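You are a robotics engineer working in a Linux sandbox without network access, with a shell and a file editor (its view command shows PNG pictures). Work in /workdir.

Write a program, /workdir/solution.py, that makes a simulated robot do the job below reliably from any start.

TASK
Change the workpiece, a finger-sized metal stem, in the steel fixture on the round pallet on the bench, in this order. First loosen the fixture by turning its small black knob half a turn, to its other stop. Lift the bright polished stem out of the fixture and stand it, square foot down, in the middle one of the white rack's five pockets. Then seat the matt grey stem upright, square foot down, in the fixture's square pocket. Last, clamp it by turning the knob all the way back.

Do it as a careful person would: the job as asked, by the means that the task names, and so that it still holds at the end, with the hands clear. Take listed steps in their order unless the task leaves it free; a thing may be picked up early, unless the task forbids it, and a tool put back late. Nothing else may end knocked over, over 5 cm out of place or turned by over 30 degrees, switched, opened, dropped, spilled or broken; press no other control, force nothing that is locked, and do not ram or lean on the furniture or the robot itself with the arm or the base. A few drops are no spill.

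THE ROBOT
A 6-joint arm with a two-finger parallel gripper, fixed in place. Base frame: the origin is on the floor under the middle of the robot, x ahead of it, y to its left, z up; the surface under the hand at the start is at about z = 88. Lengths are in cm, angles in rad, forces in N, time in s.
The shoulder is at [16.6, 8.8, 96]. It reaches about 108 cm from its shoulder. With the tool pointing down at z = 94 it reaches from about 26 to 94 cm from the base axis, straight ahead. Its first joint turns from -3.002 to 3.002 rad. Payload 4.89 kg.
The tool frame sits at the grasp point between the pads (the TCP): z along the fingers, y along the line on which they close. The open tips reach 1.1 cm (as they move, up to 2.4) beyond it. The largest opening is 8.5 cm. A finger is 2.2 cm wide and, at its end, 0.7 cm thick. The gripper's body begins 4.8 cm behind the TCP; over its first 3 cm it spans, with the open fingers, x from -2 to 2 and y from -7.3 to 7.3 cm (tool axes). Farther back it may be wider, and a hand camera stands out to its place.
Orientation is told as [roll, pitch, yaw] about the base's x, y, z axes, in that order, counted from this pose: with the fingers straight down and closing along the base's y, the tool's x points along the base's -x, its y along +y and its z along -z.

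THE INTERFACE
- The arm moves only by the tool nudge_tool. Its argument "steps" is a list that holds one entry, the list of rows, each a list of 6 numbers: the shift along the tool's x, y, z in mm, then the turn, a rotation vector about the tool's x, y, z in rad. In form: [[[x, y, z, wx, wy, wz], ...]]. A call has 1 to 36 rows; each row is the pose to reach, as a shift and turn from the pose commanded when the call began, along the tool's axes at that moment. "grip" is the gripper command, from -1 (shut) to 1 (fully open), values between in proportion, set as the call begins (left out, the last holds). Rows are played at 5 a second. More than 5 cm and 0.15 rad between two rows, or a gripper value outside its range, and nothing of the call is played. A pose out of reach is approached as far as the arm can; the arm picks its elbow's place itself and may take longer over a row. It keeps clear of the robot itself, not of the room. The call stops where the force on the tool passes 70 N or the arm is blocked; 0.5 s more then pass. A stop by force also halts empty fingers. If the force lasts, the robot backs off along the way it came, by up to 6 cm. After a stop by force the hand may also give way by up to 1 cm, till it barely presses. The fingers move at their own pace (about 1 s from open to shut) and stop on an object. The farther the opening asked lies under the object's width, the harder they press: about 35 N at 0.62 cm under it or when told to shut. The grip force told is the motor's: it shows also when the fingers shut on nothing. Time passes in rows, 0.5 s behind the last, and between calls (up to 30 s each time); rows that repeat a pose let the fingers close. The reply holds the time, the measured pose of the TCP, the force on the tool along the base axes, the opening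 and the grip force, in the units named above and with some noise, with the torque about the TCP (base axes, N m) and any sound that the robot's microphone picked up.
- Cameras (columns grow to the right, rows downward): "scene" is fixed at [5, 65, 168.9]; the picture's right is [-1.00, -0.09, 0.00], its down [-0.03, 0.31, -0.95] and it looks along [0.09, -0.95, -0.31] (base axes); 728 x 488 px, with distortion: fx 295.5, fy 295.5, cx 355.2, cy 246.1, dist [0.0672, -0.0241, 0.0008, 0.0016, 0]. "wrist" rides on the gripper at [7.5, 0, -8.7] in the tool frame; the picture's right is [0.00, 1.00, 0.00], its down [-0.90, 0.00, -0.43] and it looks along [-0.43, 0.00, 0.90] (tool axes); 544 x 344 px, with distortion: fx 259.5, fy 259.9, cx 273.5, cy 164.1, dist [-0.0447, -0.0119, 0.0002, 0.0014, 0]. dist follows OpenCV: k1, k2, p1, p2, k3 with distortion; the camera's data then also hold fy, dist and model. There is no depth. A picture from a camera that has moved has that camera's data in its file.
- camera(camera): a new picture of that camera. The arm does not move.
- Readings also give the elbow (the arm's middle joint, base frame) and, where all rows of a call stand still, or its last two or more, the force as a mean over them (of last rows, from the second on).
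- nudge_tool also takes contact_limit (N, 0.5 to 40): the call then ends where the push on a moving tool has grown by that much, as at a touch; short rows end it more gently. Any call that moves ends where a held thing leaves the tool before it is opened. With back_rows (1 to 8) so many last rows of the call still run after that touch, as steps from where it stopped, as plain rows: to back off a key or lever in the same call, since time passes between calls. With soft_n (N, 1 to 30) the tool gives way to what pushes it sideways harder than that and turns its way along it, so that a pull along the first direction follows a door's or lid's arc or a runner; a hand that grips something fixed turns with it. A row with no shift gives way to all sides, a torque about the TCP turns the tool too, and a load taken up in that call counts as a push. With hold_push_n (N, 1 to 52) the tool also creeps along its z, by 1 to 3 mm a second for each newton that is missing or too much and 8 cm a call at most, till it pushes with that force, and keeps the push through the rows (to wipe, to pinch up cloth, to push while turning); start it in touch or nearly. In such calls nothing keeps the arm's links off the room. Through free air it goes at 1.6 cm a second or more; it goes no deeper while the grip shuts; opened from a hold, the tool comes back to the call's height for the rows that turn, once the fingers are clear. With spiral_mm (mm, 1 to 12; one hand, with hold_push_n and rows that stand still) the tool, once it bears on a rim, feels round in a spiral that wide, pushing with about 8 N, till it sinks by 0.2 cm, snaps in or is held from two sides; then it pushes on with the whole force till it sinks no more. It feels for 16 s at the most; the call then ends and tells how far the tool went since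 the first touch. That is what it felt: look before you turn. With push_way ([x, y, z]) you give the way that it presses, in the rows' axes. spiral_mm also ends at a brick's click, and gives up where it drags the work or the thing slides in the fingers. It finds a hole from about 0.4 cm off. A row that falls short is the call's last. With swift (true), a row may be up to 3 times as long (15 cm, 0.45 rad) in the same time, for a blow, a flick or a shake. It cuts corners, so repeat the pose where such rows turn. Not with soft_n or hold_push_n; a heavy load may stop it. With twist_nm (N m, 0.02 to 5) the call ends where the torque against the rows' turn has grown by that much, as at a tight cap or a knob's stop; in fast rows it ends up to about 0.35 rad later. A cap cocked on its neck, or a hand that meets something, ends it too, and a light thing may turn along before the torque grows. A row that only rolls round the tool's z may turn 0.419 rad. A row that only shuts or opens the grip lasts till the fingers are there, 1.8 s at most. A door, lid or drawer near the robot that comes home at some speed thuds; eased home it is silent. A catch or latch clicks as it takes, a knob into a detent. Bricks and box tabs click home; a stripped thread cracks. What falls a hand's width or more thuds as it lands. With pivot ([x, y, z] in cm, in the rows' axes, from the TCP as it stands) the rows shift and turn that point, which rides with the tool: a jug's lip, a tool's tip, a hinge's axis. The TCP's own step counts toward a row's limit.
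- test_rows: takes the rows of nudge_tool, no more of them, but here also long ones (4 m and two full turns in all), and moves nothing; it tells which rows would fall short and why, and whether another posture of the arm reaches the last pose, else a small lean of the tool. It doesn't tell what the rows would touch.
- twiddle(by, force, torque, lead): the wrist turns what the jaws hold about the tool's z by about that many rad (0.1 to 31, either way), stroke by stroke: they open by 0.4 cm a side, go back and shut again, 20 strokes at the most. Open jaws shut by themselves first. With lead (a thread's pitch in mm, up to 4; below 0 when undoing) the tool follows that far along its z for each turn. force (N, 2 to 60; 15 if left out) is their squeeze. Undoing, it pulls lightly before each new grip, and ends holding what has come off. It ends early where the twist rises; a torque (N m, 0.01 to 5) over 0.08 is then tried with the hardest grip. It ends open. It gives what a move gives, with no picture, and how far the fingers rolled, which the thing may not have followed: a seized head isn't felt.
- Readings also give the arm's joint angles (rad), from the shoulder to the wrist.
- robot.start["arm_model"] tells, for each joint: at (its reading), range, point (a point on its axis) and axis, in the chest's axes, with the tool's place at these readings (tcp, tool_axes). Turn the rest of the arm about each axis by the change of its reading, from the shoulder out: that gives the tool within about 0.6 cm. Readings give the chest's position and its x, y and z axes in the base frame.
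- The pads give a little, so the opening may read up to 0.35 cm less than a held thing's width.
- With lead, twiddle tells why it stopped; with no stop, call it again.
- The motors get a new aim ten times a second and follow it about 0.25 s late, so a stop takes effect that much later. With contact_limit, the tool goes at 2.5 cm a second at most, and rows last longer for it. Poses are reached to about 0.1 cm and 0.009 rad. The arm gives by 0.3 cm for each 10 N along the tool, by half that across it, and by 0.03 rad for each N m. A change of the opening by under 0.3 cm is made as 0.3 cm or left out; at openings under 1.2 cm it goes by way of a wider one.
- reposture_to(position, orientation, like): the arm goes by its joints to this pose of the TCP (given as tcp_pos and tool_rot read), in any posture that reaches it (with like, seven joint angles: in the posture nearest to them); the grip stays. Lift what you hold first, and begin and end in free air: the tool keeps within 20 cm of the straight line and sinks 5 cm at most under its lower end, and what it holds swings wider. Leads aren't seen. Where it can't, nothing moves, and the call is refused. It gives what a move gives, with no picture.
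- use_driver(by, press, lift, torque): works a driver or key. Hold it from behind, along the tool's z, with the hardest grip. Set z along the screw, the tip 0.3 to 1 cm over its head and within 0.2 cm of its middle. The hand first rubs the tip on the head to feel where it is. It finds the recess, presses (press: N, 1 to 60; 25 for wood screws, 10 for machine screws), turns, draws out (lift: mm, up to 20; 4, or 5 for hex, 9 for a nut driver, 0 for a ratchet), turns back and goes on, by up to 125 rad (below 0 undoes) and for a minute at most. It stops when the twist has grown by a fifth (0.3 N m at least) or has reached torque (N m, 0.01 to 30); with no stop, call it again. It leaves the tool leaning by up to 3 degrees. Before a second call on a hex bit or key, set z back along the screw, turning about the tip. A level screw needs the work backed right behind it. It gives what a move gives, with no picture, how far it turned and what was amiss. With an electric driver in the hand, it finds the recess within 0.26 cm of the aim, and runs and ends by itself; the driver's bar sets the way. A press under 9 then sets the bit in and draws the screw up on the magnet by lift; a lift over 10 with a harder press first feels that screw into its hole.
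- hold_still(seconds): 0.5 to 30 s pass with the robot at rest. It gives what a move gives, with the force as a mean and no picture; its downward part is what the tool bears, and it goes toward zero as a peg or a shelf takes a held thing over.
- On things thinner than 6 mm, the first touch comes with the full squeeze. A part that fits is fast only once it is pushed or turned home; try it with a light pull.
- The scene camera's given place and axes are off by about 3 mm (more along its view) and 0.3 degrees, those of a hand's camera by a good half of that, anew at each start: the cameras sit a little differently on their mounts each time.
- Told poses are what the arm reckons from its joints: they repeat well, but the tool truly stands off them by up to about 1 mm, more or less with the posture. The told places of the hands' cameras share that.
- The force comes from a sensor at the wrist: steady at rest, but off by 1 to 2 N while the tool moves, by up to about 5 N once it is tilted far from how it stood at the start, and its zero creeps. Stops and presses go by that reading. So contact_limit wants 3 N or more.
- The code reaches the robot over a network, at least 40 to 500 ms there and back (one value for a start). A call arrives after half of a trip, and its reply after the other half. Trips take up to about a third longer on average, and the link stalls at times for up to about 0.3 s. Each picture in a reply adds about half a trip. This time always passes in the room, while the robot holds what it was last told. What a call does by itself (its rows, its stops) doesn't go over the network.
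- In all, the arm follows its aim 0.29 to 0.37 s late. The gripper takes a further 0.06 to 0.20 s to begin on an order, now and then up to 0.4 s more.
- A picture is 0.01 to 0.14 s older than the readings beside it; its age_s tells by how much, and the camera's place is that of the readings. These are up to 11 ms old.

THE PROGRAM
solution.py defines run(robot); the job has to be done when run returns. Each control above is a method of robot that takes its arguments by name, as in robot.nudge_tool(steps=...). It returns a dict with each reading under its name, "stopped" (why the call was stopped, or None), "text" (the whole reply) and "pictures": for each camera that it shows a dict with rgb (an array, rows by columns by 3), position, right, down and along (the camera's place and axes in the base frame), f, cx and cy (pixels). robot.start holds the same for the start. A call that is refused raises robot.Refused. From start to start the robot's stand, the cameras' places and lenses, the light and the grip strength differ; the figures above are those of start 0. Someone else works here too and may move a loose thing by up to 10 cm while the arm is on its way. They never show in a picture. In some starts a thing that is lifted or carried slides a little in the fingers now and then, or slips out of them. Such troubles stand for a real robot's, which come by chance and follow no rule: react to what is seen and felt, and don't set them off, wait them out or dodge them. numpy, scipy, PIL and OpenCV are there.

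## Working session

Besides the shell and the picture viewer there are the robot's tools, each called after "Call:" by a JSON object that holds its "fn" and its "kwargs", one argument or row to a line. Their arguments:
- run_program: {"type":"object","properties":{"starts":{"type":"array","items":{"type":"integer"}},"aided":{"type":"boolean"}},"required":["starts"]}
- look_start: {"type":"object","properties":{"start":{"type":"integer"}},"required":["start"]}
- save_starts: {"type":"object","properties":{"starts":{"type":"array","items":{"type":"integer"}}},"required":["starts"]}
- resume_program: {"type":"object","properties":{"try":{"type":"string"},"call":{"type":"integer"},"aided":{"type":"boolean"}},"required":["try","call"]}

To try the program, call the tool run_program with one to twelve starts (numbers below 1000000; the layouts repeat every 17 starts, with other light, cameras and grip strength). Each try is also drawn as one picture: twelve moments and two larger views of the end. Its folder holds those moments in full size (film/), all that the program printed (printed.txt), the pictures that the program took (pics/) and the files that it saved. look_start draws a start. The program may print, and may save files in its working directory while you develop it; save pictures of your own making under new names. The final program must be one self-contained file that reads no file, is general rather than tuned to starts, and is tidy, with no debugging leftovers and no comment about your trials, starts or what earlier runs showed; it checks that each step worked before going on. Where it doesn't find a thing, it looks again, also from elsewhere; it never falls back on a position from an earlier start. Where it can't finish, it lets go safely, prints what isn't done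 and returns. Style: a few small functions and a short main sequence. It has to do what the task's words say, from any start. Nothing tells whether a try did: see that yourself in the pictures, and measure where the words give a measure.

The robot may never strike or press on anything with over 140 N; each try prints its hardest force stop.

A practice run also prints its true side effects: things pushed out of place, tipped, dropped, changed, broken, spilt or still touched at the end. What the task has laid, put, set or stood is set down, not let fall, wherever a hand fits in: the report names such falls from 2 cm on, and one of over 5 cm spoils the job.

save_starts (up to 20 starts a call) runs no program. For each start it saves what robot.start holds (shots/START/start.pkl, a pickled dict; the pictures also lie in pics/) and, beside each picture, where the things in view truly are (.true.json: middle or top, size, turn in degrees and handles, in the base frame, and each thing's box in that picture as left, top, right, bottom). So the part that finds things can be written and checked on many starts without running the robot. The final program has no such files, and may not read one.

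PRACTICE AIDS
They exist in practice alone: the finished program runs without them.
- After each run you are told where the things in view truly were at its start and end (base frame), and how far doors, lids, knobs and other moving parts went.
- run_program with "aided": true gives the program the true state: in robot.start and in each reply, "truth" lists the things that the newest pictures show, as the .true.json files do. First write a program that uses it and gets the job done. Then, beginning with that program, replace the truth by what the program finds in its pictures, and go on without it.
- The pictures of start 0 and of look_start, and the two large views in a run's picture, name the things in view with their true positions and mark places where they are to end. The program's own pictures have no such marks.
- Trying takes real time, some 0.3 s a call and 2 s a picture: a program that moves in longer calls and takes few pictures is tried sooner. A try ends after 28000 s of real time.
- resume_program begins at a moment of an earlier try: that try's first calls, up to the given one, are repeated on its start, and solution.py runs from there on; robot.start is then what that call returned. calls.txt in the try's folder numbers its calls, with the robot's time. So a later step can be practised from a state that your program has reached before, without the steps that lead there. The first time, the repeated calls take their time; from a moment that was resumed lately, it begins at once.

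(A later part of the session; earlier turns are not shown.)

```bash
cd /workdir; cat > lg.sh <<'E'
#!/bin/bash
sed -e 's/approach\///g; s/travel\///g; s/\/move//; s/None {}//; s/None //; s/contact_limit/cl/; s/fixture knob \[[^]]*\]/knob/' $1/log.txt
E
chmod +x lg.sh; ./lg.sh runs/011_start3 | grep -v "rise\|survey\|calibrate" | cut -c1-190 | sed -n '4,200p' | grep -v "^c.*read_knob" | awk '!/stroke_knob/ || ++n>18' 
```

```text
  FIT read_knob/search [0.32 0.15 0.14] least 0.25 [ 88.98  11.63 102.2    0.     0.     0.23] flip0
  MARK -0.0
LOOK 5 c 13 turn_knob/read_knob/approach | knob   -0.0 | bright stem [89.2, 11.7, 104.9] 90.0 0  | matt stem [68.4, 9.9, 92.6] -90.0 0 
  FIT turn_knob/read_knob/search [0.35 0.15 0.15] least 0.25 [ 89.01  11.59 102.19   0.     0.     0.04] flip0
  MARK -0.1
c 33 t 78.7 turn_knob/stroke_knob 12  -> [80.38, 11.0, 104.36] [0.333, -0.005, 0.002] err [-0.01  0.03 -0.01] F [0.3, 0.5, 0.5] M [-0.1, 0.05, 0.01] w 3.53 0.0 
c 34 t 80.8 turn_knob/stroke_knob/grip 3 2.4 {} -> [80.37, 10.97, 104.34] [0.331, -0.006, 0.002] err [-0.01 -0.03 -0.02] F [0.1, 0.9, 0.0] M [-0.13, 0.02, 0.03] w 2.65 11.7 
c 35 t 84.6 turn_knob/stroke_knob 12 {'twist_nm': 0.6} -> [80.4, 12.17, 104.37] [-0.328, 0.004, 0.003] err [ 0.01 -0.03  0.  ] F [-0.8, -1.6, 0.4] M [0.12, -0.12, 0.08] w 2.68 15.4 
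c 36 t 86.2 turn_knob/stroke_knob/grip 3 3.5 {} -> [80.4, 12.17, 104.37] [-0.328, 0.004, 0.003] err [0. 0. 0.] F [-0.9, -1.2, 0.4] M [0.16, -0.12, 0.05] w 3.56 0.1 
c 37 t 87.8 turn_knob/stroke_knob 4  -> [80.41, 11.69, 104.51] [-0.002, -0.007, 0.002] err [0.02 0.11 0.04] F [0.1, -0.2, 0.3] M [0.03, 0.02, 0.0] w 3.56 0.1 
LOOK 6 c 41 turn_knob/read_knob/approach | knob   180.0 | bright stem [89.2, 11.7, 104.9] 90.0 0  | matt stem [68.4, 9.9, 92.6] -90.0 0 
  FIT turn_knob/read_knob/search [0.34 0.14 0.14] least 0.25 [ 88.98  11.64 102.23   0.     0.     0.14] flip0
  MARK 179.9
c 49 t 115.3 pick 12 3.5 {} -> [88.95, 11.6, 113.06] [0.002, -0.258, 0.0] err [-0.03 -0.04  0.06] F [0.0, 0.3, 0.6] M [-0.02, 0.04, 0.01] w 3.56 0.2 
c 50 t 116.5 pick 2 {'cl': 6} -> [89.01, 11.6, 112.83] [-0.001, -0.267, 0.0] err [ 0.03 -0.04  0.  ] F [0.5, -0.1, 0.7] M [0.02, 0.1, 0.02] w 3.56 0.1 
LOOK 10 c 51 pick/approach | knob   180.0 | bright stem [89.2, 11.7, 104.9] 90.0 0  | matt stem [68.4, 9.9, 92.6] -90.0 0 
  FIT pick/search [0.38 0.38 0.23] least 0.25 [ 88.99  11.58 102.22   0.     0.     0.06] flip0
  FIT pick/standing_stem [0.34 0.16] least 0.23 [ 89.1   11.58 101.     0.     0.    -0.2 ] flip1
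c 52 t 121.5 pick 5 {'cl': 4} -> [89.15, 11.79, 109.85] [0.063, -0.258, -0.017] err [-0.05  0.09  0.06] F [0.4, -0.4, 0.8] M [0.07, 0.1, 0.03] w 3.56 0.0 
c 53 t 123.8 pick 8 {'cl': 4} -> [89.22, 11.7, 106.71] [0.072, -0.26, -0.019] err [ 0.02 -0.   -0.08] F [0.4, -0.1, 1.2] M [0.03, 0.09, 0.03] w 3.56 0.1 
c 54 t 125.9 pick/grip 3 0 {} -> [89.22, 11.7, 106.71] [0.071, -0.26, -0.028] err [0. 0. 0.] F [0.1, 0.4, 1.3] M [-0.05, 0.08, 0.01] w 1.24 40.4 
c 55 t 128.4 pick 9 {'cl': 10} -> [89.21, 11.68, 109.73] [0.071, -0.26, -0.028] err [-0.01 -0.02  0.02] F [0.0, -0.2, -0.1] M [0.04, 0.01, -0.02] w 1.24 40.9 
c 57 t 133.0 seat 12  -> [58.49, 10.02, 113.07] [0.075, -0.258, -0.019] err [ 0.03 -0.1   0.07] F [0.2, 0.1, 0.1] M [0.0, 0.05, 0.0] w 1.24 41.5 
c 58 t 138.4 seat 12 {'cl': 6} -> [58.45, 10.03, 102.05] [0.065, -0.261, -0.018] err [-0.01 -0.09 -0.05] F [0.0, 0.5, 1.1] M [-0.06, 0.07, -0.02] w 1.24 40.7 
LOOK 11 c 59 seat/approach | knob   180.0 | bright stem [58.3, 10.0, 100.3] 94.0 3  | matt stem [68.4, 9.9, 92.6] -90.0 0 
  FIT seat/search [0.86 0.86 0.65] least 0.45 [58.45  9.97 90.38  0.    0.    0.15] flip0
c 60 t 142.7 seat/measure_held/bring 5 {'cl': 3.5} -> [57.61, 12.62, 100.67] [0.075, -0.256, -0.028] err [0.05 0.03 0.08] F [0.9, -0.3, 0.6] M [0.06, 0.16, 0.03] w 1.24 40.8 
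LOOK 12 c 61 seat/measure_held | knob   180.0 | bright stem [57.5, 12.6, 98.9] 93.0 3  | matt stem [68.4, 9.9, 92.6] -90.0 0 
c 62 t 146.1 seat/measure_held/bring 7 {'cl': 3.5} -> [57.51, 7.61, 100.58] [0.073, -0.265, -0.019] err [-0.07  0.02 -0.01] F [0.2, 0.2, 0.1] M [-0.03, 0.07, 0.01] w 1.24 40.6 
LOOK 13 c 63 seat/measure_held | knob   180.0 | bright stem [57.4, 7.6, 98.8] 94.0 3  | matt stem [68.4, 9.9, 92.6] -90.0 0 
c 64 t 148.6 seat/measure_held/bring 4 {'cl': 3.5} -> [57.57, 10.08, 100.56] [0.065, -0.262, -0.025] err [ 0.   -0.01 -0.03] F [0.3, -0.2, 0.2] M [0.04, 0.07, 0.02] w 1.24 40.3 
LOOK 14 c 65 seat/measure_held | knob   180.0 | bright stem [57.5, 10.0, 98.8] 93.0 3  | matt stem [68.4, 9.9, 92.6] -90.0 0 
  FIT seat/measure_held [0.43] least 0.25 [57.59  9.87 94.88 -0.89 -2.43  2.99] flip1
c 66 t 152.2 seat/insert/bring 9 {'cl': 3.5} -> [58.66, 10.12, 97.07] [0.079, -0.215, -0.071] err [-0.02  0.03  0.01] F [0.6, -0.4, 1.0] M [0.06, 0.14, 0.03] w 1.24 40.5 
LOOK 15 c 67 seat/insert | knob   180.0 | bright stem [58.5, 10.1, 95.3] 91.0 0  | matt stem [68.4, 9.9, 92.6] -90.0 0 
  FIT seat/insert [0.78] least 0.45 [58.46  9.97 90.4   0.    0.    0.13] flip0
  STILL True 0.45 [ 0.   -0.01  0.03] foot [58.41 10.01 91.39  0.03  0.21  0.54]
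c 68 t 154.2 seat/insert/bring 4 {'cl': 3.5} -> [58.74, 10.1, 96.53] [0.079, -0.215, -0.08] err [ 0.05  0.02 -0.06] F [0.0, -0.1, 0.6] M [0.02, 0.03, 0.02] w 1.24 40.6 
c 69 t 159.8 seat/insert/bring 27 {'cl': 3.5} -> [58.65, 10.12, 94.45] [0.075, -0.223, -0.079] err [-0.04  0.04  0.46] F [0.8, -0.5, 0.9] M [0.08, 0.12, 0.04] w 1.24 40.3 stopped in row 25: 
LOOK 16 c 70 seat/insert | knob   180.0 | bright stem [58.5, 10.1, 92.7] 90.0 1  | matt stem [68.4, 9.9, 92.6] -90.0 0 
  STILL True 0.45 [-0.   -0.01  0.04] foot [58.45  9.99 88.77 -0.23 -0.23  0.03]
c 71 t 161.9 seat/grip 3 3.5 {} -> [58.65, 10.12, 94.45] [0.077, -0.223, -0.078] err [0. 0. 0.] F [0.7, -0.2, 1.0] M [0.04, 0.12, 0.03] w 3.47 0.2 
c 73 t 166.0 seat 2  -> [58.52, 9.89, 113.06] [0.005, -0.262, 0.0] err [ 0.07 -0.08  0.06] F [0.7, -0.4, 0.7] M [0.07, 0.12, 0.03] w 3.47 0.1 
c 74 t 172.0 seat 14 {'cl': 6} -> [58.38, 10.01, 100.5] [-0.002, -0.258, 0.002] err [-0.07  0.04 -0.08] F [0.4, -0.3, 1.1] M [0.05, 0.1, 0.04] w 3.47 0.1 
LOOK 17 c 75 seat/approach | knob   180.0 | bright stem [58.5, 10.1, 92.6] 92.0 0  | matt stem [68.4, 9.9, 92.6] -90.0 0 
  FIT seat/search [0.83 0.83 0.63] least 0.45 [58.46  9.97 90.39  0.    0.    0.1 ] flip0
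  FIT seat/standing_stem [0.34 0.2 ] least 0.23 [58.37 10.01 88.85  0.    0.    0.62] flip1
c 79 t 181.2 pick 7 3.5 {} -> [68.5, 9.97, 113.0] [-0.004, -0.262, 0.007] err [ 0.14 -0.    0.  ] F [0.5, -0.5, 1.3] M [0.08, 0.13, 0.02] w 3.47 0.1 
c 80 t 187.2 pick 14 {'cl': 6} -> [68.36, 9.98, 100.44] [0.004, -0.263, -0.003] err [-0.    0.01 -0.01] F [0.0, -0.3, 0.8] M [0.07, 0.03, 0.03] w 3.47 0.0 
LOOK 19 c 81 pick/approach | knob   180.0 | bright stem [58.5, 10.1, 92.6] 92.0 0  | matt stem [68.4, 9.9, 92.6] -90.0 0 
  FIT pick/search [0.75 0.75 0.55] least 0.4 [68.44  9.97 90.36  0.    0.    0.1 ] flip0
  FIT pick/standing_stem [0.4  0.21 0.13] least 0.23 [68.38  9.96 88.85  0.    0.   -1.4 ] flip0
c 82 t 190.8 pick 4 {'cl': 4} -> [68.22, 9.82, 97.61] [-0.067, -0.253, -0.002] err [-0.06 -0.02 -0.02] F [0.1, -0.2, 1.1] M [0.05, 0.06, 0.02] w 3.47 0.0 
c 83 t 192.9 pick 7 {'cl': 4} -> [68.3, 9.93, 94.68] [-0.07, -0.26, -0.01] err [0.02 0.09 0.05] F [-0.2, -0.6, 1.0] M [0.1, 0.01, 0.04] w 3.47 0.1 
c 84 t 194.9 pick/grip 3 0 {} -> [68.3, 9.92, 94.67] [-0.07, -0.26, -0.01] err [ 0.   -0.01 -0.01] F [-0.2, -0.4, 1.3] M [0.07, 0.03, 0.02] w 1.28 40.2 
c 85 t 197.5 pick 9 {'cl': 10} -> [68.29, 9.9, 97.62] [-0.07, -0.26, -0.01] err [-0.01 -0.02 -0.05] F [0.6, -0.3, -0.2] M [0.05, 0.09, 0.0] w 1.28 41.1 
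c 87 t 202.5 seat 8  -> [88.87, 11.61, 114.13] [-0.068, -0.262, 0.016] err [-0.02  0.01  0.08] F [0.2, -0.5, 1.0] M [0.1, 0.1, 0.03] w 1.24 41.3 
LOOK 20 c 88 seat/approach | knob   180.0 | bright stem [58.5, 10.1, 92.6] 92.0 0  | matt stem [89.5, 11.7, 111.6] -84.0 5 
  FIT seat/search [0.35 0.35 0.21] least 0.25 [ 88.91  11.58 102.24   0.     0.     0.06] flip0
c 89 t 207.6 seat/measure_held/bring 5 {'cl': 3.5} -> [87.85, 14.01, 112.58] [-0.068, -0.262, 0.016] err [ 0.02 -0.03  0.01] F [0.2, -0.3, 0.7] M [0.06, 0.07, 0.02] w 1.24 40.5 
LOOK 21 c 90 seat/measure_held | knob   180.0 | bright stem [58.5, 10.1, 92.6] 92.0 0  | matt stem [88.5, 14.1, 110.0] -84.0 5 
c 91 t 210.8 seat/measure_held/bring 6 {'cl': 3.5} -> [87.8, 9.08, 112.55] [-0.077, -0.258, 0.018] err [-0.03  0.04 -0.02] F [0.3, -0.7, 0.8] M [0.12, 0.09, 0.02] w 1.24 40.7 
LOOK 22 c 92 seat/measure_held | knob   180.0 | bright stem [58.5, 10.1, 92.6] 92.0 0  | matt stem [88.4, 9.1, 110.0] -84.0 5 
c 93 t 213.1 seat/measure_held/bring 4 {'cl': 3.5} -> [87.87, 11.51, 112.59] [-0.068, -0.262, 0.017] err [ 0.04 -0.03  0.02] F [0.9, -0.6, 0.4] M [0.1, 0.15, 0.03] w 1.24 40.7 
LOOK 23 c 94 seat/measure_held | knob   180.0 | bright stem [58.5, 10.1, 92.6] 92.0 0  | matt stem [88.5, 11.6, 110.0] -84.0 5 
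  FIT seat/measure_held [0.38] least 0.25 [ 88.95  11.71 106.16   1.19  -5.27   3.68] flip0
c 95 t 216.2 seat/insert/bring 7 {'cl': 3.5} -> [88.46, 11.62, 109.71] [-0.091, -0.166, -0.045] err [ 0.04  0.05 -0.03] F [0.0, -0.1, 0.7] M [0.04, 0.03, 0.02] w 1.24 40.7 
LOOK 24 c 96 seat/insert | knob   180.0 | bright stem [58.5, 10.1, 92.6] 92.0 0  | matt stem [88.8, 11.6, 107.1] -88.0 0 
  FIT seat/insert [0.37] least 0.25 [ 89.01  11.58 102.24   0.     0.     0.01] flip0
  STILL True 0.39 [0.   0.01 0.03] foot [ 88.93  11.63 103.21  -0.02   0.24  -0.15]
c 97 t 218.4 seat/insert/bring 4 {'cl': 3.5} -> [88.56, 11.58, 109.25] [-0.091, -0.167, -0.045] err [0.04 0.01 0.01] F [0.3, -0.1, 0.8] M [0.02, 0.09, 0.01] w 1.24 41.0 
c 98 t 221.1 seat/insert/bring 24 {'cl': 3.5} -> [88.42, 11.6, 108.7] [-0.085, -0.174, -0.038] err [-0.1   0.03  1.66] F [0.3, -0.4, 1.1] M [0.07, 0.04, 0.02] w 1.24 40.8 stopped in row 10: 
LOOK 25 c 99 seat/insert | knob   180.0 | bright stem [58.5, 10.1, 92.6] 92.0 0  | matt stem [88.8, 11.6, 106.1] -87.0 0 
  STILL True 0.38 [ 0.    0.   -0.01] foot [ 88.94  11.65 102.2    0.3   -0.23   0.31]
c 100 t 223.3 seat/insert 5  -> [88.49, 11.58, 109.87] [-0.085, -0.174, -0.038] err [ 0.07 -0.02 -0.06] F [0.4, -0.6, 0.3] M [0.09, 0.08, 0.02] w 1.24 40.9 
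c 101 t 224.5 seat/insert/bring 2 {'cl': 3.5} -> [88.54, 11.55, 109.74] [-0.094, -0.171, -0.045] err [-0.   -0.02  0.04] F [0.1, -0.7, 0.6] M [0.11, 0.04, 0.02] w 1.24 40.9 
LOOK 26 c 102 seat/insert | knob   180.0 | bright stem [58.5, 10.1, 92.6] 92.0 0  | matt stem [88.9, 11.5, 107.1] -88.0 0 
  FIT seat/insert [0.35] least 0.25 [ 89.01  11.58 102.21   0.     0.    -0.02] flip0
  STILL True 0.42 [ 0.    0.02 -0.04] foot [ 89.01  11.54 103.27  -0.21  -0.03  -0.18]
c 103 t 226.6 seat/insert/bring 4 {'cl': 3.5} -> [88.52, 11.56, 109.17] [-0.094, -0.171, -0.047] err [-0.02 -0.   -0.01] F [0.3, -0.1, 1.2] M [0.03, 0.07, -0.01] w 1.24 40.8 
c 104 t 231.6 seat/insert/bring 23 {'cl': 3.5} -> [88.52, 11.56, 107.5] [-0.087, -0.173, -0.04] err [-0.02 -0.    0.52] F [0.7, -0.2, 1.2] M [0.04, 0.1, 0.0] w 1.24 40.5 stopped in row 21: t
LOOK 27 c 105 seat/insert | knob   180.0 | bright stem [58.5, 10.1, 92.6] 92.0 0  | matt stem [88.9, 11.6, 104.9] -87.0 0 
  STILL True 0.37 [ 0.    0.01 -0.03] foot [ 89.01  11.6  101.04   0.18  -0.17   0.18]
c 106 t 233.8 seat/grip 3 3.5 {} -> [88.52, 11.56, 107.5] [-0.087, -0.173, -0.04] err [0. 0. 0.] F [0.5, -0.2, 1.3] M [0.05, 0.11, 0.0] w 3.53 0.1 
c 108 t 236.7 seat 3  -> [88.98, 11.52, 113.01] [-0.004, -0.255, 0.005] err [ 0.07 -0.06  0.01] F [0.5, -0.5, 0.8] M [0.07, 0.08, 0.03] w 3.53 0.0 
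c 109 t 237.9 seat 2 {'cl': 6} -> [88.87, 11.54, 112.87] [0.005, -0.257, 0.002] err [-0.04 -0.04  0.03] F [0.3, -0.7, 1.2] M [0.12, 0.08, 0.03] w 3.53 0.0 
LOOK 28 c 110 seat/approach | knob   180.0 | bright stem [58.5, 10.1, 92.6] 92.0 0  | matt stem [88.9, 11.6, 104.9] -87.0 0 
  FIT seat/search [0.38 0.38 0.13] least 0.25 [ 88.99  11.57 102.2    0.     0.     0.06] flip0
  FIT seat/standing_stem [0.34 0.15] least 0.23 [ 88.95  11.61 101.04   0.     0.     0.4 ] flip0
LOOK 29 c 113 turn_knob/read_knob/approach | knob   180.0 | bright stem [58.5, 10.1, 92.6] 92.0 0  | matt stem [88.9, 11.6, 104.9] -87.0 0 
  FIT turn_knob/read_knob/search [0.34 0.15 0.15] least 0.25 [ 88.97  11.6  102.21   0.     0.     0.15] flip0
  MARK -180.0
c 115 t 252.3 turn_knob/stroke_knob 7 3.5 {} -> [80.32, 11.59, 113.04] [-0.009, -0.004, 0.0] err [-0.03  0.01  0.04] F [-0.2, -0.1, 0.4] M [0.0, -0.02, -0.01] w 3.47 0.2 
c 116 t 256.7 turn_knob/stroke_knob 10 {'cl': 6} -> [80.32, 11.64, 104.46] [0.002, 0.007, 0.007] err [-0.03  0.06 -0.03] F [-0.3, -0.3, 0.8] M [0.03, -0.04, 0.01] w 3.47 0.0 
c 117 t 258.8 turn_knob/stroke_knob 7  -> [80.37, 12.18, 104.39] [-0.328, -0.001, 0.002] err [ 0.02 -0.01 -0.  ] F [-0.5, -0.7, 0.5] M [0.09, -0.05, 0.05] w 3.47 0.0 
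c 118 t 260.6 turn_knob/stroke_knob/grip 3 2.1 {} -> [80.37, 12.18, 104.38] [-0.328, -0.001, 0.002] err [ 0.    0.   -0.01] F [-0.4, -0.7, 0.6] M [0.16, -0.03, 0.03] w 2.68 31.8 
c 119 t 263.8 turn_knob/stroke_knob 12 {'twist_nm': 0.6} -> [80.37, 10.96, 104.38] [0.328, -0.005, 0.005] err [ 0.02 -0.   -0.01] F [0.1, -1.4, 0.5] M [-0.09, -0.04, 0.01] w 2.68 31.7 
c 120 t 265.4 turn_knob/stroke_knob/grip 3 3.5 {} -> [80.37, 10.96, 104.38] [0.328, -0.005, 0.005] err [0. 0. 0.] F [0.5, 0.1, 0.5] M [-0.02, 0.07, 0.03] w 3.53 0.0 
c 121 t 268.5 turn_knob/stroke_knob 12  -> [80.31, 12.17, 104.42] [-0.324, -0.002, -0.003] err [-0.04 -0.02  0.03] F [-0.8, -1.4, 0.8] M [0.19, -0.1, 0.04] w 3.53 0.0 
c 122 t 270.5 turn_knob/stroke_knob/grip 3 2.1 {} -> [80.31, 12.17, 104.42] [-0.326, 0.0, -0.003] err [0. 0. 0.] F [-0.8, -1.3, 0.6] M [0.18, -0.09, 0.05] w 2.68 31.7 
c 123 t 273.7 turn_knob/stroke_knob 12 {'twist_nm': 0.6} -> [80.32, 10.93, 104.43] [0.331, 0.004, 0.01] err [-0.03 -0.03  0.04] F [0.3, -1.6, 2.5] M [-0.21, 0.08, 0.07] w 2.68 31.8 
c 124 t 275.3 turn_knob/stroke_knob/grip 3 3.5 {} -> [80.36, 11.04, 104.41] [0.331, 0.004, 0.01] err [ 0.04  0.11 -0.02] F [0.5, 0.4, 0.9] M [-0.09, 0.08, 0.04] w 3.53 0.0 
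c 125 t 278.4 turn_knob/stroke_knob 12  -> [80.32, 12.13, 104.39] [-0.328, 0.0, 0.0] err [-0.03 -0.06 -0.  ] F [-0.7, -0.9, 0.3] M [0.12, -0.11, 0.04] w 3.53 0.1 
c 126 t 280.2 turn_knob/stroke_knob/grip 3 2.1 {} -> [80.32, 12.16, 104.38] [-0.326, 0.0, 0.0] err [ 0.    0.03 -0.01] F [-0.6, -0.6, 0.3] M [0.16, -0.08, 0.03] w 2.68 31.5 
c 127 t 283.4 turn_knob/stroke_knob 12 {'twist_nm': 0.6} -> [80.34, 10.98, 104.39] [0.323, -0.003, 0.004] err [-0.01  0.02 -0.  ] F [-0.6, 0.4, 0.9] M [-0.1, 0.03, 0.2] w 2.68 31.9 
c 128 t 285.0 turn_knob/stroke_knob/grip 3 3.5 {} -> [80.34, 10.98, 104.39] [0.323, -0.003, 0.004] err [0. 0. 0.] F [0.3, -0.1, 0.8] M [-0.01, 0.05, 0.02] w 3.53 0.0 
c 129 t 288.1 turn_knob/stroke_knob 12  -> [80.35, 12.17, 104.39] [-0.326, 0.003, 0.0] err [-0.   -0.02 -0.  ] F [-0.7, -0.9, -0.1] M [0.09, -0.1, 0.03] w 3.53 0.0 
c 130 t 289.9 turn_knob/stroke_knob/grip 3 2.1 {} -> [80.35, 12.18, 104.39] [-0.326, 0.003, 0.0] err [0.   0.01 0.  ] F [-0.8, -0.8, 0.0] M [0.05, -0.11, 0.04] w 2.68 32.1 
c 131 t 293.2 turn_knob/stroke_knob 12 {'twist_nm': 0.6} -> [80.37, 10.98, 104.39] [0.323, -0.002, 0.005] err [ 0.02  0.02 -0.  ] F [-3.3, -0.2, 0.7] M [-0.12, 0.16, 0.33] w 2.68 31.6 
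c 132 t 295.2 turn_knob/stroke_knob/grip 3 3.5 {} -> [80.37, 10.99, 104.39] [0.323, -0.002, 0.005] err [0.   0.01 0.  ] F [0.8, 0.2, 0.6] M [-0.04, 0.14, 0.05] w 3.53 0.1 
c 133 t 298.4 turn_knob/stroke_knob 12  -> [80.44, 12.17, 104.45] [-0.323, 0.0, 0.0] err [ 0.09 -0.02  0.06] F [-0.5, -0.7, 0.9] M [0.11, -0.06, 0.03] w 3.53 0.1 
c 134 t 300.1 turn_knob/stroke_knob/grip 3 2.4 {} -> [80.44, 12.19, 104.45] [-0.323, 0.0, 0.0] err [0.   0.02 0.  ] F [-0.5, -0.7, 0.6] M [0.1, -0.07, 0.01] w 2.68 15.6 
c 135 t 303.3 turn_knob/stroke_knob 12 {'twist_nm': 0.6} -> [80.39, 10.97, 104.35] [0.321, -0.003, 0.0] err [ 0.04  0.01 -0.04] F [4.8, 2.6, 0.6] M [-0.27, 0.06, -0.01] w 2.68 16.0 
c 136 t 305.3 turn_knob/stroke_knob/grip 3 3.5 {} -> [80.39, 10.98, 104.35] [0.321, -0.003, 0.0] err [0.   0.01 0.  ] F [0.7, 0.6, 0.6] M [-0.11, 0.12, 0.02] w 3.56 0.1 
c 137 t 306.9 turn_knob/stroke_knob 4  -> [80.26, 11.55, 104.52] [0.005, 0.002, 0.0] err [-0.09 -0.03  0.03] F [-0.3, -0.7, 0.9] M [0.09, -0.04, 0.01] w 3.56 0.2 
LOOK 30 c 141 turn_knob/read_knob/approach | knob   0.0 | bright stem [58.5, 10.1, 92.6] 92.0 0  | matt stem [89.0, 11.6, 104.9] -90.0 0 
  FIT turn_knob/read_knob/search [0.33 0.15 0.15] least 0.25 [ 89.01  11.6  102.22   0.     0.     0.14] flip0
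  MARK 0.3
```

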